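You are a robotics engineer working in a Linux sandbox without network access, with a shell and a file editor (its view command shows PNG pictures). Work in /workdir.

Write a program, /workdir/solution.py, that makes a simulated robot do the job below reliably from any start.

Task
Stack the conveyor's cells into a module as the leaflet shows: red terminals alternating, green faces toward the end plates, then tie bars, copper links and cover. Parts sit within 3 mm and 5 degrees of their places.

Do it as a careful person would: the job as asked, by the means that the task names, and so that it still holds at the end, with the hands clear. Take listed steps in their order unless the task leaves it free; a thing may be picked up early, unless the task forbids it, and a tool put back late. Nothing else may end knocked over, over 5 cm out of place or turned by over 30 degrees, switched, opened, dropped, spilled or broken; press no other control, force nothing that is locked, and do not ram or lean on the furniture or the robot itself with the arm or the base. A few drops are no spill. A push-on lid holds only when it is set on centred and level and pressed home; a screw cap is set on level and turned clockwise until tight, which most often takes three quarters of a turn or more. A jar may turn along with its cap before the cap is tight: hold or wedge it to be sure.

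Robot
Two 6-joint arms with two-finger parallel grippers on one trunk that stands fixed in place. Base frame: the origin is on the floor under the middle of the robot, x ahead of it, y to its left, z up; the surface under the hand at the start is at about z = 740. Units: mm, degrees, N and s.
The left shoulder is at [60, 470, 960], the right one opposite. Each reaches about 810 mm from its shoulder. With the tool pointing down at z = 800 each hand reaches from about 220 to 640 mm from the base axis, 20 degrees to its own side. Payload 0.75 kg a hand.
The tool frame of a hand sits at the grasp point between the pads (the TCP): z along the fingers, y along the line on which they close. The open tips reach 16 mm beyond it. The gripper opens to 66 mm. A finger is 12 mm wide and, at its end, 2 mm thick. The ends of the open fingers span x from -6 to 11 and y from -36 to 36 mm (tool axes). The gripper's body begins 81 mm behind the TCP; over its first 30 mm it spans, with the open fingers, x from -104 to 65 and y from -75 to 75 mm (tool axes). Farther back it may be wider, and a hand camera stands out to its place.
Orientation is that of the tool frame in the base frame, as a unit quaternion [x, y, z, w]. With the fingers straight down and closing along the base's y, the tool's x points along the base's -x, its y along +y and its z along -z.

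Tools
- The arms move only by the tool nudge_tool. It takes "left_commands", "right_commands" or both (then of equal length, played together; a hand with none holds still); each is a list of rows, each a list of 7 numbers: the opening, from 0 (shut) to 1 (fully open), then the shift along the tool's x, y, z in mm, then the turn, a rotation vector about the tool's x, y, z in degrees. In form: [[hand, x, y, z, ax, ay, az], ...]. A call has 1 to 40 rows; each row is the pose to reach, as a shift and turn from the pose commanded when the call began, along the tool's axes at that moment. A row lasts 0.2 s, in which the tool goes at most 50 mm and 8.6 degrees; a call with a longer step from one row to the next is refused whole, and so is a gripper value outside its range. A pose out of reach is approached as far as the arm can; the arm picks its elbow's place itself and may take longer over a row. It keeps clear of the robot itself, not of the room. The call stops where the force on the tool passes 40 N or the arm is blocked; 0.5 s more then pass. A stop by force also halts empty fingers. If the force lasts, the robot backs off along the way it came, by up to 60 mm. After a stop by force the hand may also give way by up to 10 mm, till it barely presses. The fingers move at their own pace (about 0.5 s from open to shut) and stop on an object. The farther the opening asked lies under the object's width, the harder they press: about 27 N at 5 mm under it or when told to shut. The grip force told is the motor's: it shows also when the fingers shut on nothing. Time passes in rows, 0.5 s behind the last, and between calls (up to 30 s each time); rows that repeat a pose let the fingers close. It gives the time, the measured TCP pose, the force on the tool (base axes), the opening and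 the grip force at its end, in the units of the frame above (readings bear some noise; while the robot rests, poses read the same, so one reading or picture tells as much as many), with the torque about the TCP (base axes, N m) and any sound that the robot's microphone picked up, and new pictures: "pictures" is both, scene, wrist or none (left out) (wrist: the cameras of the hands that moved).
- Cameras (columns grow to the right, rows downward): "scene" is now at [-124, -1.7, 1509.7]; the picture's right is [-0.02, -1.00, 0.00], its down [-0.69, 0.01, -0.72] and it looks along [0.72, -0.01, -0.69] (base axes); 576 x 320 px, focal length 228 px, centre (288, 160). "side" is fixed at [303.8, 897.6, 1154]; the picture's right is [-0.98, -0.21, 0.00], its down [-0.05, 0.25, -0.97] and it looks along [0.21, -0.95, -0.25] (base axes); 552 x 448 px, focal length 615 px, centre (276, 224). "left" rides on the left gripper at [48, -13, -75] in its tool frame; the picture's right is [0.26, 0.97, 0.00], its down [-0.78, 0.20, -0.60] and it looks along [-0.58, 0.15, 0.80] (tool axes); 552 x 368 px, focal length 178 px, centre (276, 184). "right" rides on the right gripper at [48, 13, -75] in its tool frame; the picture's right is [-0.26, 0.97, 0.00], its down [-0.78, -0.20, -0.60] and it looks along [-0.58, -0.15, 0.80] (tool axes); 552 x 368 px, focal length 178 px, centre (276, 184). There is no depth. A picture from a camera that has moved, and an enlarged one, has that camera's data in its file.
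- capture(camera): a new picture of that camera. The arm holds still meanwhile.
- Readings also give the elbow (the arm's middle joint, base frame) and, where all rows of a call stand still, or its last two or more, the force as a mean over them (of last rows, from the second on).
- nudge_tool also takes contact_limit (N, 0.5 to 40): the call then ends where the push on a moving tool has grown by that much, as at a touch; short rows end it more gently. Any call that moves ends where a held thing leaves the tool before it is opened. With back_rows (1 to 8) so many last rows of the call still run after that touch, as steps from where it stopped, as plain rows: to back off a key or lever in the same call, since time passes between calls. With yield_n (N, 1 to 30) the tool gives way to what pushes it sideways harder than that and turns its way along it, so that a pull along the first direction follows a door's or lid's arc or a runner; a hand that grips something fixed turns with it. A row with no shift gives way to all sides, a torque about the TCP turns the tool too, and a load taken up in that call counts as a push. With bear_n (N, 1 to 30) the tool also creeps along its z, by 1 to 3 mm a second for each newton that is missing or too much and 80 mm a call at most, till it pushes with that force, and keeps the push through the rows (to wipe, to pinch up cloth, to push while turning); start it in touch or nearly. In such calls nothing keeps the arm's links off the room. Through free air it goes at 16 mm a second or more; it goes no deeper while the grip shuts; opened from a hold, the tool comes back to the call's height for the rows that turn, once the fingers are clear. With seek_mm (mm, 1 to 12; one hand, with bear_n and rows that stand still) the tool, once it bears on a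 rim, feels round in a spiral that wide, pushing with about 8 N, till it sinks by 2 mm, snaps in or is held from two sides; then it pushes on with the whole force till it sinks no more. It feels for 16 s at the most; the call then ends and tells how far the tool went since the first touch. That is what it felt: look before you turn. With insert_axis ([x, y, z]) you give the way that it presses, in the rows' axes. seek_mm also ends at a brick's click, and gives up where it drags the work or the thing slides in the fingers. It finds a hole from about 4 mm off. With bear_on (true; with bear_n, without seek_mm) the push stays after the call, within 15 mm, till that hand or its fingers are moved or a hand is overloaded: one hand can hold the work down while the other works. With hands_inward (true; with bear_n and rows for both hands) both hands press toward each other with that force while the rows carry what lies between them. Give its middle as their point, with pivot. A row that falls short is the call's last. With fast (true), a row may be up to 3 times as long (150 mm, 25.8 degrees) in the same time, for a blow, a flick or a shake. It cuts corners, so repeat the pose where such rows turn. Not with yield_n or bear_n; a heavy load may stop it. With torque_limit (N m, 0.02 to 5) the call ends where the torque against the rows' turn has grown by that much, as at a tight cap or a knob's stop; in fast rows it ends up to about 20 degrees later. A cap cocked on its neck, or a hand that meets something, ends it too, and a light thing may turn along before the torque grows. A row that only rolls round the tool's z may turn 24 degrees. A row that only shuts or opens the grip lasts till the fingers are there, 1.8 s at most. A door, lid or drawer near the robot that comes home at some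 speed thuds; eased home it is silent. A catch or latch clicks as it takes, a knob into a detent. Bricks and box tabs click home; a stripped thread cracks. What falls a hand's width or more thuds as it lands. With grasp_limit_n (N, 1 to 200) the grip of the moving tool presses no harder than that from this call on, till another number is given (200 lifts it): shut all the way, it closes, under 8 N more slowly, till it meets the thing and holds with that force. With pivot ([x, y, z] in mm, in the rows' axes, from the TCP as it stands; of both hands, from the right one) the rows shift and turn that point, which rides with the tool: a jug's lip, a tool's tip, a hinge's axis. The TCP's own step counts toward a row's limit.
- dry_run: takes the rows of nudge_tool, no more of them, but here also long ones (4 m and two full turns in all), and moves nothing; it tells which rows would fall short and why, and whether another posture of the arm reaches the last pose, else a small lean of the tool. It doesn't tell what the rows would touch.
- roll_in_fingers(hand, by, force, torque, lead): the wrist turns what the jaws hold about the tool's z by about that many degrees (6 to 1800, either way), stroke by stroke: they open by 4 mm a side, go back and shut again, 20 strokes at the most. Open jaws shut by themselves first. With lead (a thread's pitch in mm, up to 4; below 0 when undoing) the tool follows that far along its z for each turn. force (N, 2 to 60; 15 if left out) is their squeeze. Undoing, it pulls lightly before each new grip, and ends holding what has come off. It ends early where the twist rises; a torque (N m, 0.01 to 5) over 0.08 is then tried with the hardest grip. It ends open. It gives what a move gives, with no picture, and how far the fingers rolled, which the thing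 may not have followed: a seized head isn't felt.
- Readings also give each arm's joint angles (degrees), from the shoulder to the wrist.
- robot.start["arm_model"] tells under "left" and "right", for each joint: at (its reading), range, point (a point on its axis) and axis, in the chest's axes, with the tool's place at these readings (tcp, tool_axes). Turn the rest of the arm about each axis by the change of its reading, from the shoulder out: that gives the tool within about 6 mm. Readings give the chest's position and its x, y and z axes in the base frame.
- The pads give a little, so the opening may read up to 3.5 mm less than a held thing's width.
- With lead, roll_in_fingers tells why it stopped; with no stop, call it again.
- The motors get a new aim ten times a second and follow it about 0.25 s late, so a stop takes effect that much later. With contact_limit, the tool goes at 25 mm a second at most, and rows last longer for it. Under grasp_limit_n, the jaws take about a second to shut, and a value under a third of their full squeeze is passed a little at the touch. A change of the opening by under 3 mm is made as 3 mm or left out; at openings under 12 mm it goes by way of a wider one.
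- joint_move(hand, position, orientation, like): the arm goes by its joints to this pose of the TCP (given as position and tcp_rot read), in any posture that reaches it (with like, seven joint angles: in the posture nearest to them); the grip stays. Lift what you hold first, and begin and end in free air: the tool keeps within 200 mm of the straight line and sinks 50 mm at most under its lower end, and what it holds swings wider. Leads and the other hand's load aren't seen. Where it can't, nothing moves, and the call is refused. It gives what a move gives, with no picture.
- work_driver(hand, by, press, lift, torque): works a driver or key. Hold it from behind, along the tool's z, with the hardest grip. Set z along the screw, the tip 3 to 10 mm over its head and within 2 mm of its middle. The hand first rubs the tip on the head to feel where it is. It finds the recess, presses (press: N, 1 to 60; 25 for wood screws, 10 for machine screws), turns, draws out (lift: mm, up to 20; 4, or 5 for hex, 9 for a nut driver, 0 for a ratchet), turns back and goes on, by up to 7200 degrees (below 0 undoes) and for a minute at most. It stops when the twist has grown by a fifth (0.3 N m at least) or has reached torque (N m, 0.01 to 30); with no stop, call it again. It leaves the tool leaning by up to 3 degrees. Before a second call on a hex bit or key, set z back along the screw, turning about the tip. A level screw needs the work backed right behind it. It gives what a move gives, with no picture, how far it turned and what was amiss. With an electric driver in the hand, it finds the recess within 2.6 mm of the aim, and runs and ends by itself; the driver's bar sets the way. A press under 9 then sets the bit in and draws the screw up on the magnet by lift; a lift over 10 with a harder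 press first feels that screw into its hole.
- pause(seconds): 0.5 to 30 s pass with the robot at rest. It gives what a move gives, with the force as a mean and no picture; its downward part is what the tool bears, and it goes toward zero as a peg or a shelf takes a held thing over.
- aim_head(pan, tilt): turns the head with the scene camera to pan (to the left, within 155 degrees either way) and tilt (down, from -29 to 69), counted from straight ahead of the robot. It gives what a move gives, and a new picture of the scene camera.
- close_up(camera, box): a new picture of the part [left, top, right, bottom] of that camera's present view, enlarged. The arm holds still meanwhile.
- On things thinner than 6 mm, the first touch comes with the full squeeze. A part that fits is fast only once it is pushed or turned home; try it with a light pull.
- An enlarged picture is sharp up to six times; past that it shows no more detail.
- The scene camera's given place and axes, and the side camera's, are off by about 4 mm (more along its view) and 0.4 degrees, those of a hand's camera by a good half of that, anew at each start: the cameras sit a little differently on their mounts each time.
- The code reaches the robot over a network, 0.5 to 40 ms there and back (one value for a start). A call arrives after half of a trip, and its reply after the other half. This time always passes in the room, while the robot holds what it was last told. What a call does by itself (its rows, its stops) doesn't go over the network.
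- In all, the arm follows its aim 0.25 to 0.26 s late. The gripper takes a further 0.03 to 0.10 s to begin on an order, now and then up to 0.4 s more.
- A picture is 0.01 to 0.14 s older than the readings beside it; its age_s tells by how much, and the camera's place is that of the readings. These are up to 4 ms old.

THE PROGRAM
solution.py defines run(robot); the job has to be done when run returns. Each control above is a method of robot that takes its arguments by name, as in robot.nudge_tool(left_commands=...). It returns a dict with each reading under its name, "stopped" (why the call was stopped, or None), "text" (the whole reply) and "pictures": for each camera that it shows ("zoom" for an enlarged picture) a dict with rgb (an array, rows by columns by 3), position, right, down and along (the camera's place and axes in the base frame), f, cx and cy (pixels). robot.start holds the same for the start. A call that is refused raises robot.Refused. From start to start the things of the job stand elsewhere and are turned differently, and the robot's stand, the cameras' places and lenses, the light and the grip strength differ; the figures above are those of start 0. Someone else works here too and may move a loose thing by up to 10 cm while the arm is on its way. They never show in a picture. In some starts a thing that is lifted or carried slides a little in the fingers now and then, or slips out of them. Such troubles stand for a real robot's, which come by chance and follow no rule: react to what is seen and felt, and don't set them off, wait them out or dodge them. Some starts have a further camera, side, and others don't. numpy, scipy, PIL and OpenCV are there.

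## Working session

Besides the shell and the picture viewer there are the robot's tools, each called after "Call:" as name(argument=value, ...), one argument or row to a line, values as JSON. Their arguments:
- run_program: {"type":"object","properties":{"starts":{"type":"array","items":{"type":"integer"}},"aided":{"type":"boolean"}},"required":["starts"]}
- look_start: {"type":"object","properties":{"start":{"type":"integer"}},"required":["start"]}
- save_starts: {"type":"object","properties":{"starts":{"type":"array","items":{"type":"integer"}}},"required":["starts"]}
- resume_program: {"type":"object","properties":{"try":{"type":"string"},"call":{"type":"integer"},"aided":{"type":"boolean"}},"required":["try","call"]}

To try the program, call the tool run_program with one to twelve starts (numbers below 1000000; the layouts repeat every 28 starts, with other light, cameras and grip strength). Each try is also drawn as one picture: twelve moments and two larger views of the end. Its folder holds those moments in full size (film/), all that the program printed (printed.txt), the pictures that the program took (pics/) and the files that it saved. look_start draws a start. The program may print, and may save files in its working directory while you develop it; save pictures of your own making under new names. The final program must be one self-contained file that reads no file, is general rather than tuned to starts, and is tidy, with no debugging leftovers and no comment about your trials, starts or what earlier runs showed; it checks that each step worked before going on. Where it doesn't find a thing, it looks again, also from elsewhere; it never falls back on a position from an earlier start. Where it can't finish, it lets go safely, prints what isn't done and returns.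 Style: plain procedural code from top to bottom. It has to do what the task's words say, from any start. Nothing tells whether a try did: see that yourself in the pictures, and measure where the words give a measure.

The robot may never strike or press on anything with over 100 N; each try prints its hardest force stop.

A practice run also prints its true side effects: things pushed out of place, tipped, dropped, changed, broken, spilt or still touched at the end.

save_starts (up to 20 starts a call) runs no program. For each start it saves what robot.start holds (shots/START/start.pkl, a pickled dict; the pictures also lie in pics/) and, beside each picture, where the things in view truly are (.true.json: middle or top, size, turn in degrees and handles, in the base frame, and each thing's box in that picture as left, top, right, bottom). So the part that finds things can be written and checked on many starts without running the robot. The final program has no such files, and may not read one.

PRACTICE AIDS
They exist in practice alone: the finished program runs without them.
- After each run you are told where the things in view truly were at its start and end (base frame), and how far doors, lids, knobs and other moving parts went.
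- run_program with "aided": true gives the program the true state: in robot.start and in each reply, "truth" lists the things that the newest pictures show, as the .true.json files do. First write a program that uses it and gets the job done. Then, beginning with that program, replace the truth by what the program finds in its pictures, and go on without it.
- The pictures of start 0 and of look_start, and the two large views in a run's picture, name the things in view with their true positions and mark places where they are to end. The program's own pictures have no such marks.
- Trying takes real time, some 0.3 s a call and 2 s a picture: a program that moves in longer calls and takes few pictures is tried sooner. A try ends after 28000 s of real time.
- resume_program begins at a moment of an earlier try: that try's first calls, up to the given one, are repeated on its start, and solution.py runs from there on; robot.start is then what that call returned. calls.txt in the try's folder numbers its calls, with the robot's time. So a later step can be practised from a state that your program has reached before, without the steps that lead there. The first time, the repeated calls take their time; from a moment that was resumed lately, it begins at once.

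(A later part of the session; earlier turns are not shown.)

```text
truly, at the end (base frame, mm): green-faced short cell middle [453.0, -334.0, 816.0], turned -90.0 degrees; short cell middle [452.0, -281.0, 816.0], turned -90.0 degrees; short cell middle [454.0, -228.0, 816.0], turned -90.0 degrees; short cell middle [452.0, -202.0, 816.0], turned 90.0 degrees; short cell middle [452.0, -308.0, 816.0], turned 90.0 degrees; short cell middle [454.0, -255.0, 816.0], turned 90.0 degrees; short cell middle [452.0, -174.0, 816.0], turned -90.0 degrees; green-faced short cell middle [453.0, -148.0, 816.0], turned 90.0 degrees; eared end plate middle [453.0, -357.0, 826.0], turned -90.0 degrees; tie bar middle [480.0, -240.0, 861.0], turned -90.0 degrees; eared end plate middle [454.0, -123.0, 826.0], turned -90.0 degrees; tie bar middle [428.0, -241.0, 861.0], turned -90.0 degrees; copper link middle [509.0, -161.0, 864.0], turned -92.0 degrees; copper link middle [509.0, -267.0, 864.0], turned -93.0 degrees; copper link middle [396.0, -294.0, 864.0], turned -90.0 degrees; copper link middle [509.0, -321.0, 864.0], turned -88.0 degrees
view_from: the viewpoint is out of reach
view_from: the viewpoint is out of reach
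Part 1 of 20 is in its place: end plate.
Part 2 of 20 is in its place: cell.
Part 3 of 20 is in its place: cell.
Part 4 of 20 is in its place: cell.
Part 5 of 20 is in its place: cell.
Part 6 of 20 is in its place: cell.
Part 7 of 20 is in its place: cell.
Part 8 of 20 is in its place: cell.
carry: the cell hangs too low
Part 9 of 20 is in its place: cell.
Part 10 of 20 is in its place: end plate.
Part 11 of 20 is in its place: tie bar.
carry: the part has slipped out of the fingers
Part 12 of 20 is in its place: tie bar.
Part 13 of 20 is in its place: copper link.
Part 14 of 20 is in its place: copper link.
Part 15 of 20 is in its place: copper link.
Part 16 of 20 is in its place: copper link.
Part 17 of 20 is in its place: copper link.
Part 18 of 20 is in its place: copper link.
Part 19 of 20 is in its place: copper link.
carry: the part has slipped out of the fingers
carry: the part has slipped out of the fingers
Part 20 of 20 is in its place: cover.

start 174: the program ran to its end; ended at 1542 s after 1026 calls; force stops 0; side effects: none; picture: runs/051_start174/film.png
truly, at the start (base frame, mm): green-faced short cell middle [333.0, 217.0, 842.0], turned -180.0 degrees; short cell middle [405.0, 217.0, 842.0], turned -180.0 degrees; short cell middle [477.0, 217.0, 842.0], turned -180.0 degrees; short cell middle [549.0, 217.0, 842.0], turned -180.0 degrees; short cell middle [333.0, 383.0, 842.0], turned -180.0 degrees; short cell middle [405.0, 383.0, 842.0], turned -180.0 degrees; short cell middle [549.0, 383.0, 842.0], turned -180.0 degrees; green-faced short cell middle [477.0, 383.0, 842.0], turned -180.0 degrees; eared end plate middle [667.0, -129.0, 802.0], turned 0.0 degrees; tie bar middle [399.0, -389.0, 745.0], turned -86.0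 degrees; eared end plate middle [601.0, -31.0, 802.0], turned 12.0 degrees; tie bar middle [448.0, -402.0, 745.0], turned -87.0 degrees; copper link middle [295.0, -239.0, 745.0], turned -73.0 degrees; copper link middle [305.0, -92.0, 745.0], turned 117.0 degrees; copper link middle [323.0, -411.0, 745.0], turned -76.0 degrees; copper link middle [282.0, -488.0, 745.0], turned -83.0 degrees
truly, at the end (base frame, mm): green-faced short cell middle [453.0, -185.0, 816.0], turned -90.0 degrees; short cell middle [453.0, -158.0, 816.0], turned 90.0 degrees; short cell middle [453.0, -131.0, 816.0], turned -90.0 degrees; short cell middle [453.0, -104.0, 816.0], turned 90.0 degrees; short cell middle [454.0, -78.0, 816.0], turned -90.0 degrees; short cell middle [453.0, -50.0, 816.0], turned 90.0 degrees; short cell middle [453.0, -24.0, 816.0], turned -90.0 degrees; green-faced short cell middle [453.0, 4.0, 816.0], turned 90.0 degrees; eared end plate middle [454.0, -207.0, 826.0], turned -90.0 degrees; tie bar middle [479.0, -91.0, 861.0], turned 90.0 degrees; eared end plate middle [454.0, 27.0, 826.0], turned -90.0 degrees; tie bar middle [427.0, -90.0, 861.0], turned -90.0 degrees; copper link middle [509.0, -63.0, 864.0], turned -89.0 degrees; copper link middle [509.0, -10.0, 864.0], turned 89.0 degrees; copper link middle [510.0, -117.0, 864.0], turned -88.0 degrees; copper link middle [509.0, -171.0, 864.0], turned -90.0 degrees
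Part 1 of 20 is in its place: end plate.
Part 2 of 20 is in its place: cell.
Part 3 of 20 is in its place: cell.
Part 4 of 20 is in its place: cell.
Part 5 of 20 is in its place: cell.
Part 6 of 20 is in its place: cell.
Part 7 of 20 is in its place: cell.
Part 8 of 20 is in its place: cell.
Part 9 of 20 is in its place: cell.
Part 10 of 20 is in its place: end plate.
Part 11 of 20 is in its place: tie bar.
Part 12 of 20 is in its place: tie bar.
Part 13 of 20 is in its place: copper link.
Part 14 of 20 is in its place: copper link.
Part 15 of 20 is in its place: copper link.
Part 16 of 20 is in its place: copper link.
Part 17 of 20 is in its place: copper link.
Part 18 of 20 is in its place: copper link.
Part 19 of 20 is in its place: copper link.
Part 20 of 20 is in its place: cover.

start 175: the program ran to its end; ended at 1551 s after 1020 calls; force stops 0; side effects: none; picture: runs/051_start175/film.png
truly, at the start (base frame, mm): green-faced short cell middle [333.0, 217.0, 842.0], turned -180.0 degrees; short cell middle [405.0, 217.0, 842.0], turned -180.0 degrees; short cell middle [477.0, 217.0, 842.0], turned -180.0 degrees; short cell middle [549.0, 217.0, 842.0], turned -180.0 degrees; short cell middle [333.0, 383.0, 842.0], turned -180.0 degrees; short cell middle [405.0, 383.0, 842.0], turned -180.0 degrees; short cell middle [549.0, 383.0, 842.0], turned -180.0 degrees; green-faced short cell middle [477.0, 383.0, 842.0], turned -180.0 degrees; eared end plate middle [613.0, -184.0, 802.0], turned -6.0 degrees; tie bar middle [358.0, -398.0, 745.0], turned -90.0 degrees; eared end plate middle [611.0, 41.0, 802.0], turned 27.0 degrees; tie bar middle [402.0, -446.0, 745.0], turned -90.0 degrees; copper link middle [266.0, -337.0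, 745.0], turned 92.0 degrees; copper link middle [294.0, -123.0, 745.0], turned -114.0 degrees; copper link middle [297.0, -231.0, 745.0], turned 95.0 degrees; copper link middle [320.0, -513.0, 745.0], turned 90.0 degrees
truly, at the end (base frame, mm): green-faced short cell middle [453.0, -185.0, 816.0], turned -90.0 degrees; short cell middle [454.0, -158.0, 816.0], turned 90.0 degrees; short cell middle [452.0, -132.0, 816.0], turned -90.0 degrees; short cell middle [453.0, -105.0, 816.0], turned 90.0 degrees; short cell middle [454.0, -78.0, 816.0], turned -90.0 degrees; short cell middle [452.0, -51.0, 816.0], turned 90.0 degrees; short cell middle [453.0, -24.0, 816.0], turned -90.0 degrees; green-faced short cell middle [453.0, 3.0, 816.0], turned 90.0 degrees; eared end plate middle [452.0, 27.0, 826.0], turned -90.0 degrees; tie bar middle [480.0, -89.0, 862.0], turned 90.0 degrees; eared end plate middle [454.0, -207.0, 826.0], turned -90.0 degrees; tie bar middle [427.0, -91.0, 862.0], turned -90.0 degrees; copper link middle [509.0, -117.0, 864.0], turned -91.0 degrees; copper link middle [510.0, -10.0, 864.0], turned -90.0 degrees; copper link middle [510.0, -64.0, 864.0], turned 94.0 degrees; copper link middle [397.0, -91.0, 864.0], turned 88.0 degrees
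Part 1 of 20 is in its place: end plate.
Part 2 of 20 is in its place: cell.
Part 3 of 20 is in its place: cell.
carry: the cell has slid in the fingers
Part 4 of 20 is in its place: cell.
Part 5 of 20 is in its place: cell.
Part 6 of 20 is in its place: cell.
Part 7 of 20 is in its place: cell.
Part 8 of 20 is in its place: cell.
Part 9 of 20 is in its place: cell.
Part 10 of 20 is in its place: end plate.
Part 11 of 20 is in its place: tie bar.
Part 12 of 20 is in its place: tie bar.
Part 13 of 20 is in its place: copper link.
Part 14 of 20 is in its place: copper link.
Part 15 of 20 is in its place: copper link.
Part 16 of 20 is in its place: copper link.
Part 17 of 20 is in its place: copper link.
Part 18 of 20 is in its place: copper link.
Part 19 of 20 is in its place: copper link.
Part 20 of 20 is in its place: cover.

start 176: the program ran to its end; ended at 3355 s after 1626 calls; force stops 0; side effects: none; picture: runs/051_start176/film.png
truly, at the start (base frame, mm): green-faced short cell middle [333.0, 167.0, 842.0], turned -180.0 degrees; short cell middle [405.0, 167.0, 842.0], turned -180.0 degrees; short cell middle [477.0, 167.0, 842.0], turned -180.0 degrees; short cell middle [549.0, 167.0, 842.0], turned -180.0 degrees; short cell middle [333.0, 333.0, 842.0], turned -180.0 degrees; short cell middle [405.0, 333.0, 842.0], turned -180.0 degrees; short cell middle [549.0, 333.0, 842.0], turned -180.0 degrees; green-faced short cell middle [477.0, 333.0, 842.0], turned -180.0 degrees; eared end plate middle [637.0, -251.0, 802.0], turned -14.0 degrees; tie bar middle [412.0, -447.0, 745.0], turned -90.0 degrees; eared end plate middle [648.0, -44.0, 802.0], turned 10.0 degrees; tie bar middle [446.0, -455.0, 745.0], turned -90.0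 degrees; copper link middle [288.0, -150.0, 745.0], turned 119.0 degrees; copper link middle [332.0, -481.0, 745.0], turned 138.0 degrees; copper link middle [338.0, -386.0, 745.0], turned -162.0 degrees; copper link middle [374.0, -658.0, 745.0], turned 69.0 degrees
truly, at the end (base frame, mm): green-faced short cell middle [333.0, 167.0, 842.0], turned -180.0 degrees; short cell middle [405.0, 167.0, 842.0], turned -180.0 degrees; short cell middle [477.0, 167.0, 842.0], turned -180.0 degrees; short cell middle [549.0, 167.0, 842.0], turned -180.0 degrees; short cell middle [333.0, 333.0, 842.0], turned -180.0 degrees; short cell middle [405.0, 333.0, 842.0], turned -180.0 degrees; short cell middle [549.0, 333.0, 842.0], turned -180.0 degrees; green-faced short cell middle [477.0, 333.0, 842.0], turned -180.0 degrees; eared end plate middle [594.0, -219.0, 802.0], turned 0.0 degrees; tie bar middle [412.0, -447.0, 745.0], turned -90.0 degrees; eared end plate middle [490.0, -180.0, 778.0], turned -2.0 degrees; tie bar middle [446.0, -455.0, 745.0], turned -90.0 degrees; copper link middle [288.0, -150.0, 745.0], turned 119.0 degrees; copper link middle [332.0, -481.0, 745.0], turned 138.0 degrees; copper link middle [338.0, -386.0, 745.0], turned -162.0 degrees; copper link middle [374.0, -658.0, 745.0], turned 69.0 degrees
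carry: stopped in row 15 (right hand): the arm was blocked; the commanded pose is now the measured one
carry: the end plate is no longer there
view_from: the viewpoint is out of reach
carry: the end plate is no longer there
view_from: the viewpoint is out of reach
review: the end plate is no longer there
view_from: the viewpoint is out of reach
view_from: the viewpoint is out of reach
view_from: the viewpoint is out of reach
view_from: the viewpoint is out of reach
view_from: the viewpoint is out of reach
carry: the end plate does not go in
carry: the end plate does not go in
set_down: the spot is taken
carry: the end plate does not go in
carry: the end plate does not go in
carry: the end plate does not go in
carry: the end plate does not go in
carry: the end plate does not go in
set_down: the spot is taken
carry: the end plate does not go in
carry: the end plate does not go in
carry: the end plate does not go in
carry: the end plate does not go in
build: no end plate could be put in its place
Not done, as these parts are missing: end plate, cell, cell, cell, cell, cell, cell, cell, cell, end plate, tie bar, tie bar, copper link, copper link, copper link, copper link, copper link, copper link, copper link, cover

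start 177: the program ran to its end; ended at 1642 s after 1060 calls; force stops 0; side effects: none; picture: runs/051_start177/film.png
truly, at the start (base frame, mm): green-faced short cell middle [333.0, 117.0, 842.0], turned -180.0 degrees; short cell middle [405.0, 117.0, 842.0], turned -180.0 degrees; short cell middle [477.0, 117.0, 842.0], turned -180.0 degrees; short cell middle [549.0, 117.0, 842.0], turned -180.0 degrees; short cell middle [333.0, 283.0, 842.0], turned -180.0 degrees; short cell middle [405.0, 283.0, 842.0], turned -180.0 degrees; short cell middle [549.0, 283.0, 842.0], turned -180.0 degrees; green-faced short cell middle [477.0, 283.0, 842.0], turned -180.0 degrees; eared end plate middle [651.0, -258.0, 802.0], turned 2.0 degrees; tie bar middle [411.0, -484.0, 745.0], turned -89.0 degrees; eared end plate middle [618.0, -31.0, 802.0], turned 0.0 degrees; tie bar middle [456.0, -519.0, 745.0], turned -89.0 degrees; copper link middle [295.0, -377.0, 745.0], turned 20.0 degrees; copper link middle [286.0, -307.0, 745.0], turned -89.0 degrees; copper link middle [307.0, -692.0, 745.0], turned 88.0 degrees; copper link middle [289.0, -551.0, 745.0], turned -98.0 degrees
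truly, at the end (base frame, mm): green-faced short cell middle [452.0, -284.0, 816.0], turned -90.0 degrees; short cell middle [453.0, -257.0, 816.0], turned 90.0 degrees; short cell middle [452.0, -230.0, 816.0], turned -90.0 degrees; short cell middle [452.0, -204.0, 816.0], turned 90.0 degrees; short cell middle [453.0, -177.0, 816.0], turned -90.0 degrees; short cell middle [453.0, -150.0, 816.0], turned 90.0 degrees; short cell middle [453.0, -123.0, 816.0], turned -90.0 degrees; green-faced short cell middle [453.0, -97.0, 816.0], turned 90.0 degrees; eared end plate middle [453.0, -307.0, 826.0], turned -90.0 degrees; tie bar middle [479.0, -191.0, 861.0], turned -90.0 degrees; eared end plate middle [452.0, -73.0, 826.0], turned -90.0 degrees; tie bar middle [426.0, -191.0, 861.0], turned -90.0 degrees; copper link middle [508.0, -218.0, 864.0], turned 90.0 degrees; copper link middle [508.0, -164.0, 864.0], turned 89.0 degrees; copper link middle [397.0, -244.0, 864.0], turned 91.0 degrees; copper link middle [397.0, -136.0, 864.0], turned -92.0 degrees
view_from: the viewpoint is out of reach
Part 1 of 20 is in its place: end plate.
Part 2 of 20 is in its place: cell.
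Part 3 of 20 is in its place: cell.
Part 4 of 20 is in its place: cell.
Part 5 of 20 is in its place: cell.
Part 6 of 20 is in its place: cell.
Part 7 of 20 is in its place: cell.
Part 8 of 20 is in its place: cell.
Part 9 of 20 is in its place: cell.
Part 10 of 20 is in its place: end plate.
Part 11 of 20 is in its place: tie bar.
Part 12 of 20 is in its place: tie bar.
Part 13 of 20 is in its place: copper link.
Part 14 of 20 is in its place: copper link.
Part 15 of 20 is in its place: copper link.
Part 16 of 20 is in its place: copper link.
Part 17 of 20 is in its place: copper link.
Part 18 of 20 is in its place: copper link.
Part 19 of 20 is in its place: copper link.
Part 20 of 20 is in its place: cover.

start 178: the program ran to its end; ended at 4155 s after 1269 calls; force stops 0; side effects: none; picture: runs/051_start178/film.png
truly, at the start (base frame, mm): green-faced short cell middle [333.0, 167.0, 842.0], turned -180.0 degrees; short cell middle [405.0, 167.0, 842.0], turned -180.0 degrees; short cell middle [477.0, 167.0, 842.0], turned -180.0 degrees; short cell middle [549.0, 167.0, 842.0], turned -180.0 degrees; short cell middle [333.0, 333.0, 842.0], turned -180.0 degrees; short cell middle [405.0, 333.0, 842.0], turned -180.0 degrees; short cell middle [549.0, 333.0, 842.0], turned -180.0 degrees; green-faced short cell middle [477.0, 333.0, 842.0], turned -180.0 degrees; eared end plate middle [658.0, -187.0, 802.0], turned 9.0 degrees; tie bar middle [379.0, -449.0, 745.0], turned -90.0 degrees; eared end plate middle [595.0, -35.0, 802.0], turned -7.0 degrees; tie bar middle [448.0, -461.0, 745.0], turned -90.0 degrees; copper link middle [303.0, -164.0, 745.0], turned -90.0 degrees; copper link middle [328.0, -416.0, 745.0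], turned 73.0 degrees; copper link middle [554.0, -334.0, 745.0], turned -28.0 degrees; copper link middle [307.0, -643.0, 745.0], turned -141.0 degrees
truly, at the end (base frame, mm): green-faced short cell middle [453.0, -234.0, 816.0], turned -90.0 degrees; short cell middle [454.0, -208.0, 816.0], turned 90.0 degrees; short cell middle [453.0, -180.0, 816.0], turned -90.0 degrees; short cell middle [453.0, -153.0, 816.0], turned 90.0 degrees; short cell middle [453.0, -127.0, 816.0], turned -90.0 degrees; short cell middle [453.0, -100.0, 816.0], turned 90.0 degrees; short cell middle [454.0, -74.0, 816.0], turned -90.0 degrees; green-faced short cell middle [453.0, -47.0, 816.0], turned 90.0 degrees; eared end plate middle [461.0, -14.0, 848.0], turned -90.0 degrees; tie bar middle [379.0, -449.0, 745.0], turned -90.0 degrees; eared end plate middle [452.0, -257.0, 826.0], turned -90.0 degrees; tie bar middle [448.0, -461.0, 745.0], turned -90.0 degrees; copper link middle [303.0, -164.0, 745.0], turned -90.0 degrees; copper link middle [328.0, -416.0, 745.0], turned 73.0 degrees; copper link middle [554.0, -334.0, 745.0], turned -28.0 degrees; copper link middle [307.0, -643.0, 745.0], turned -141.0 degrees
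Part 1 of 20 is in its place: end plate.
Part 2 of 20 is in its place: cell.
Part 3 of 20 is in its place: cell.
Part 4 of 20 is in its place: cell.
Part 5 of 20 is in its place: cell.
Part 6 of 20 is in its place: cell.
Part 7 of 20 is in its place: cell.
Part 8 of 20 is in its place: cell.
Part 9 of 20 is in its place: cell.
carry: as the end plate lies in the fingers, its seat is out of reach
set_down: there is no free way for the hand
view_from: the viewpoint is out of reach
carry: the end plate is no longer there
view_from: the viewpoint is out of reach
carry: the end plate is no longer there
view_from: the viewpoint is out of reach
review: the end plate is no longer there
carry: the end plate is no longer there
review: the end plate is no longer there
view_from: the viewpoint is out of reach
view_from: the viewpoint is out of reach
view_from: the viewpoint is out of reach
view_from: the viewpoint is out of reach
carry: the end plate is no longer there
review: the end plate is no longer there
carry: the end plate is no longer there
review: the end plate is no longer there
view_from: the viewpoint is out of reach
view_from: the viewpoint is out of reach
view_from: the viewpoint is out of reach
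view_from: the viewpoint is out of reach
build: no end plate could be put in its place
Not done, as these parts are missing: end plate, tie bar, tie bar, copper link, copper link, copper link, copper link, copper link, copper link, copper link, cover

start 179: the program ran to its end; ended at 1689 s after 1097 calls; force stops 0; side effects: none; picture: runs/051_start179/film.png
truly, at the start (base frame, mm): green-faced short cell middle [333.0, 117.0, 842.0], turned -180.0 degrees; short cell middle [405.0, 117.0, 842.0], turned -180.0 degrees; short cell middle [477.0, 117.0, 842.0], turned -180.0 degrees; short cell middle [549.0, 117.0, 842.0], turned -180.0 degrees; short cell middle [333.0, 283.0, 842.0], turned -180.0 degrees; short cell middle [405.0, 283.0, 842.0], turned -180.0 degrees; short cell middle [549.0, 283.0, 842.0], turned -180.0 degrees; green-faced short cell middle [477.0, 283.0, 842.0], turned -180.0 degrees; eared end plate middle [637.0, -291.0, 802.0], turned -25.0 degrees; tie bar middle [402.0, -621.0, 745.0], turned 87.0 degrees; eared end plate middle [621.0, -85.0, 802.0], turned 27.0 degrees; tie bar middle [479.0, -534.0, 745.0], turned -91.0 degrees; copper link middle [310.0, -467.0, 745.0], turned -83.0 degrees; copper link middle [275.0, -156.0, 745.0], turned 63.0 degrees; copper link middle [333.0, -630.0, 745.0], turned -122.0 degrees; copper link middle [330.0, -699.0, 745.0], turned 144.0 degrees
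truly, at the end (base frame, mm): green-faced short cell middle [453.0, -283.0, 816.0], turned -90.0 degrees; short cell middle [454.0, -257.0, 816.0], turned 90.0 degrees; short cell middle [452.0, -230.0, 816.0], turned -90.0 degrees; short cell middle [452.0, -150.0, 816.0], turned 90.0 degrees; short cell middle [453.0, -203.0, 816.0], turned 90.0 degrees; short cell middle [453.0, -176.0, 816.0], turned -90.0 degrees; short cell middle [453.0, -122.0, 816.0], turned -90.0 degrees; green-faced short cell middle [453.0, -96.0, 816.0], turned 90.0 degrees; eared end plate middle [452.0, -73.0, 826.0], turned -90.0 degrees; tie bar middle [428.0, -190.0, 862.0], turned 90.0 degrees; eared end plate middle [453.0, -307.0, 826.0], turned 90.0 degrees; tie bar middle [480.0, -190.0, 862.0], turned -90.0 degrees; copper link middle [509.0, -217.0, 864.0], turned -92.0 degrees; copper link middle [509.0, -110.0, 864.0], turned 91.0 degrees; copper link middle [397.0, -190.0, 864.0], turned -89.0 degrees; copper link middle [397.0, -243.0, 864.0], turned 93.0 degrees
view_from: the viewpoint is out of reach
Part 1 of 20 is in its place: end plate.
Part 2 of 20 is in its place: cell.
Part 3 of 20 is in its place: cell.
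Part 4 of 20 is in its place: cell.
Part 5 of 20 is in its place: cell.
Part 6 of 20 is in its place: cell.
Part 7 of 20 is in its place: cell.
Part 8 of 20 is in its place: cell.
Part 9 of 20 is in its place: cell.
Part 10 of 20 is in its place: end plate.
Part 11 of 20 is in its place: tie bar.
Part 12 of 20 is in its place: tie bar.
carry: the fingers have shut on nothing
Part 13 of 20 is in its place: copper link.
Part 14 of 20 is in its place: copper link.
Part 15 of 20 is in its place: copper link.
Part 16 of 20 is in its place: copper link.
Part 17 of 20 is in its place: copper link.
Part 18 of 20 is in its place: copper link.
Part 19 of 20 is in its place: copper link.
Part 20 of 20 is in its place: cover.

start 180: the program ran to its end; ended at 1979 s after 1255 calls; force stops 0; side effects: none; picture: runs/051_start180/film.png
truly, at the start (base frame, mm): green-faced short cell middle [383.0, 17.0, 842.0], turned -180.0 degrees; short cell middle [455.0, 17.0, 842.0], turned -180.0 degrees; short cell middle [527.0, 17.0, 842.0], turned -180.0 degrees; short cell middle [599.0, 17.0, 842.0], turned -180.0 degrees; short cell middle [383.0, 183.0, 842.0], turned -180.0 degrees; short cell middle [455.0, 183.0, 842.0], turned -180.0 degrees; short cell middle [599.0, 183.0, 842.0], turned -180.0 degrees; green-faced short cell middle [527.0, 183.0, 842.0], turned -180.0 degrees; eared end plate middle [661.0, -400.0, 802.0], turned 17.0 degrees; tie bar middle [435.0, -624.0, 745.0], turned -91.0 degrees; eared end plate middle [668.0, -153.0, 802.0], turned -16.0 degrees; tie bar middle [556.0, -592.0, 745.0], turned -79.0 degrees; copper link middle [352.0, -266.0, 745.0], turned -117.0 degrees; copper link middle [370.0, -508.0, 745.0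], turned 114.0 degrees; copper link middle [321.0, -723.0, 745.0], turned -66.0 degrees; copper link middle [351.0, -830.0, 745.0], turned -57.0 degrees
truly, at the end (base frame, mm): green-faced short cell middle [504.0, -384.0, 816.0], turned -90.0 degrees; short cell middle [504.0, -330.0, 816.0], turned -90.0 degrees; short cell middle [502.0, -275.0, 816.0], turned -90.0 degrees; short cell middle [503.0, -222.0, 816.0], turned -90.0 degrees; short cell middle [503.0, -358.0, 816.0], turned 90.0 degrees; short cell middle [504.0, -302.0, 816.0], turned 90.0 degrees; short cell middle [502.0, -248.0, 816.0], turned 90.0 degrees; green-faced short cell middle [502.0, -195.0, 816.0], turned 90.0 degrees; eared end plate middle [503.0, -173.0, 826.0], turned 90.0 degrees; tie bar middle [530.0, -291.0, 861.0], turned -90.0 degrees; eared end plate middle [503.0, -407.0, 826.0], turned -90.0 degrees; tie bar middle [478.0, -291.0, 861.0], turned -90.0 degrees; copper link middle [559.0, -262.0, 864.0], turned -91.0 degrees; copper link middle [559.0, -316.0, 866.0], turned 91.0 degrees; copper link middle [447.0, -289.0, 864.0], turned -88.0 degrees; copper link middle [448.0, -344.0, 864.0], turned -91.0 degrees
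view_from: the viewpoint is out of reach
view_from: the viewpoint is out of reach
Part 1 of 20 is in its place: end plate.
Part 2 of 20 is in its place: cell.
Part 3 of 20 is in its place: cell.
Part 4 of 20 is in its place: cell.
Part 5 of 20 is in its place: cell.
Part 6 of 20 is in its place: cell.
Part 7 of 20 is in its place: cell.
Part 8 of 20 is in its place: cell.
Part 9 of 20 is in its place: cell.
Part 10 of 20 is in its place: end plate.
Part 11 of 20 is in its place: tie bar.
carry: the tie bar is no longer there
Part 12 of 20 is in its place: tie bar.
Part 13 of 20 is in its place: copper link.
Part 14 of 20 is in its place: copper link.
Part 15 of 20 is in its place: copper link.
Part 16 of 20 is in its place: copper link.
Part 17 of 20 is in its place: copper link.
Part 18 of 20 is in its place: copper link.
Part 19 of 20 is in its place: copper link.
Part 20 of 20 is in its place: cover.

start 181: the program ran to its end; ended at 1668 s after 1062 calls; force stops 0; side effects: none; picture: runs/051_start181/film.png
truly, at the start (base frame, mm): green-faced short cell middle [333.0, 267.0, 842.0], turned -180.0 degrees; short cell middle [405.0, 267.0, 842.0], turned -180.0 degrees; short cell middle [477.0, 267.0, 842.0], turned -180.0 degrees; short cell middle [549.0, 267.0, 842.0], turned -180.0 degrees; short cell middle [333.0, 433.0, 842.0], turned -180.0 degrees; short cell middle [405.0, 433.0, 842.0], turned -180.0 degrees; short cell middle [549.0, 433.0, 842.0], turned -180.0 degrees; green-faced short cell middle [477.0, 433.0, 842.0], turned -180.0 degrees; eared end plate middle [655.0, -98.0, 802.0], turned 8.0 degrees; tie bar middle [400.0, -355.0, 745.0], turned -90.0 degrees; eared end plate middle [634.0, 103.0,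 802.0], turned -2.0 degrees; tie bar middle [446.0, -377.0, 745.0], turned -88.0 degrees; copper link middle [281.0, -426.0, 745.0], turned -117.0 degrees; copper link middle [302.0, -101.0, 745.0], turned 56.0 degrees; copper link middle [291.0, -351.0, 745.0], turned 17.0 degrees; copper link middle [318.0, -519.0, 745.0], turned 113.0 degrees
truly, at the end (base frame, mm): green-faced short cell middle [453.0, -134.0, 816.0], turned -90.0 degrees; short cell middle [453.0, -108.0, 816.0], turned 90.0 degrees; short cell middle [453.0, -81.0, 816.0], turned -90.0 degrees; short cell middle [453.0, -55.0, 816.0], turned 90.0 degrees; short cell middle [454.0, -28.0, 816.0], turned -90.0 degrees; short cell middle [453.0, -1.0, 816.0], turned 90.0 degrees; short cell middle [453.0, 26.0, 816.0], turned -90.0 degrees; green-faced short cell middle [453.0, 53.0, 816.0], turned 90.0 degrees; eared end plate middle [453.0, -157.0, 826.0], turned 90.0 degrees; tie bar middle [479.0, -39.0, 861.0], turned 90.0 degrees; eared end plate middle [453.0, 77.0, 826.0], turned 90.0 degrees; tie bar middle [427.0, -39.0, 861.0], turned -90.0 degrees; copper link middle [509.0, -120.0, 864.0], turned 87.0 degrees; copper link middle [509.0, -15.0, 864.0], turned 92.0 degrees; copper link middle [510.0, -67.0, 864.0], turned -91.0 degrees; copper link middle [398.0, -42.0, 864.0], turned 86.0 degrees
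Part 1 of 20 is in its place: end plate.
carry: the part has slipped out of the fingers
Part 2 of 20 is in its place: cell.
Part 3 of 20 is in its place: cell.
Part 4 of 20 is in its place: cell.
Part 5 of 20 is in its place: cell.
Part 6 of 20 is in its place: cell.
Part 7 of 20 is in its place: cell.
Part 8 of 20 is in its place: cell.
Part 9 of 20 is in its place: cell.
carry: the part has slipped out of the fingers
Part 10 of 20 is in its place: end plate.
Part 11 of 20 is in its place: tie bar.
carry: something is in the way of the fingers
Part 12 of 20 is in its place: tie bar.
Part 13 of 20 is in its place: copper link.
Part 14 of 20 is in its place: copper link.
Part 15 of 20 is in its place: copper link.
Part 16 of 20 is in its place: copper link.
Part 17 of 20 is in its place: copper link.
Part 18 of 20 is in its place: copper link.
Part 19 of 20 is in its place: copper link.
Part 20 of 20 is in its place: cover.
```

```bash
cd /workdir && ls -la --time-style=full-iso runs/051_start*/printed.txt | awk '{print $7,$9}'; uptime; ls runs/051_start176; ls runs/051_start176/pics | wc -l; head -120 runs/051_start176/calls.txt | cut -c1-200
```

```text
18:47:53.091236969 runs/051_start170/printed.txt
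18:49:19.455240125 runs/051_start171/printed.txt
18:47:45.075236676 runs/051_start172/printed.txt
18:52:29.087247056 runs/051_start173/printed.txt
18:44:06.819228699 runs/051_start174/printed.txt
18:43:39.995227718 runs/051_start175/printed.txt
19:24:41.203317673 runs/051_start176/printed.txt
18:47:18.207235694 runs/051_start177/printed.txt
19:54:49.095383750 runs/051_start178/printed.txt
18:47:08.239235329 runs/051_start179/printed.txt
18:55:54.607254568 runs/051_start180/printed.txt
18:48:46.859238934 runs/051_start181/printed.txt
 19:57:47 up 21:26,  0 users,  load average: 0.26, 0.29, 0.44
calls.txt
film
film.png
pics
printed.txt
solution.py
742
1 1.0 s joint_move
2 3.9 s joint_move
3 4.9 s joint_move
4 7.6 s joint_move
5 8.7 s aim_head
6 9.1 s close_up
7 9.2 s close_up
8 9.3 s close_up
9 9.3 s close_up
10 20.9 s nudge_tool
11 20.9 s close_up
12 25.5 s nudge_tool
13 25.5 s close_up
14 29.5 s nudge_tool
15 29.5 s close_up
16 33.9 s nudge_tool
17 33.9 s close_up
18 38.2 s nudge_tool
19 38.2 s close_up
20 42.8 s nudge_tool
21 42.8 s close_up
22 46.8 s nudge_tool
23 46.8 s close_up
24 50.9 s nudge_tool
25 50.9 s close_up
26 56.1 s nudge_tool
27 61.5 s nudge_tool
28 61.5 s close_up
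29 65.3 s nudge_tool
30 65.3 s close_up
31 68.7 s nudge_tool
32 68.7 s close_up
33 72.6 s nudge_tool
34 72.6 s close_up
35 76.6 s nudge_tool
36 76.6 s close_up
37 80.5 s nudge_tool
38 80.5 s close_up
39 84.2 s nudge_tool
40 84.2 s close_up
41 87.9 s nudge_tool
42 87.9 s close_up
43 103.6 s nudge_tool
44 103.6 s close_up
45 106.0 s nudge_tool
46 107.1 s nudge_tool
47 108.2 s nudge_tool
48 109.5 s nudge_tool
49 110.6 s nudge_tool
50 111.8 s nudge_tool
51 112.7 s nudge_tool
52 114.8 s nudge_tool
53 114.8 s close_up
54 118.0 s nudge_tool
55 118.0 s close_up
56 119.3 s nudge_tool
57 120.5 s nudge_tool
58 122.0 s nudge_tool
59 122.9 s nudge_tool
60 125.6 s nudge_tool
61 132.6 s nudge_tool
62 132.6 s close_up
63 135.2 s nudge_tool
64 136.3 s nudge_tool
65 137.4 s nudge_tool
66 138.5 s nudge_tool
67 139.4 s nudge_tool
68 141.6 s nudge_tool
69 141.6 s close_up
70 149.1 s nudge_tool
71 154.6 s nudge_tool
72 154.6 s close_up
73 156.6 s nudge_tool
74 157.7 s nudge_tool
75 158.8 s nudge_tool
76 160.4 s nudge_tool
77 162.1 s nudge_tool
78 163.0 s nudge_tool
79 165.7 s nudge_tool
80 172.3 s nudge_tool
81 173.0 s joint_move
82 177.2 s nudge_tool
83 177.2 s close_up
84 183.1 s nudge_tool
85 183.1 s close_up
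86 183.1 s close_up
87 183.1 s close_up
88 183.1 s close_up
89 216.7 s nudge_tool
90 216.7 s close_up
91 225.8 s nudge_tool
92 225.8 s close_up
93 236.1 s nudge_tool
94 236.1 s close_up
95 248.2 s nudge_tool
96 250.3 s nudge_tool
97 251.1 s joint_move
98 257.2 s nudge_tool
99 257.2 s close_up
100 269.9 s nudge_tool
101 269.9 s close_up
102 281.0 s nudge_tool
103 284.2 s nudge_tool
104 284.2 s close_up
105 292.9 s nudge_tool
106 292.9 s close_up
107 299.8 s nudge_tool
108 304.1 s nudge_tool
109 304.1 s close_up
110 313.6 s nudge_tool
111 313.6 s close_up
112 323.0 s nudge_tool
113 323.0 s close_up
114 323.0 s close_up
115 323.0 s close_up
116 323.0 s close_up
117 358.7 s nudge_tool
118 358.7 s close_up
119 369.5 s nudge_tool
120 369.5 s close_up
```

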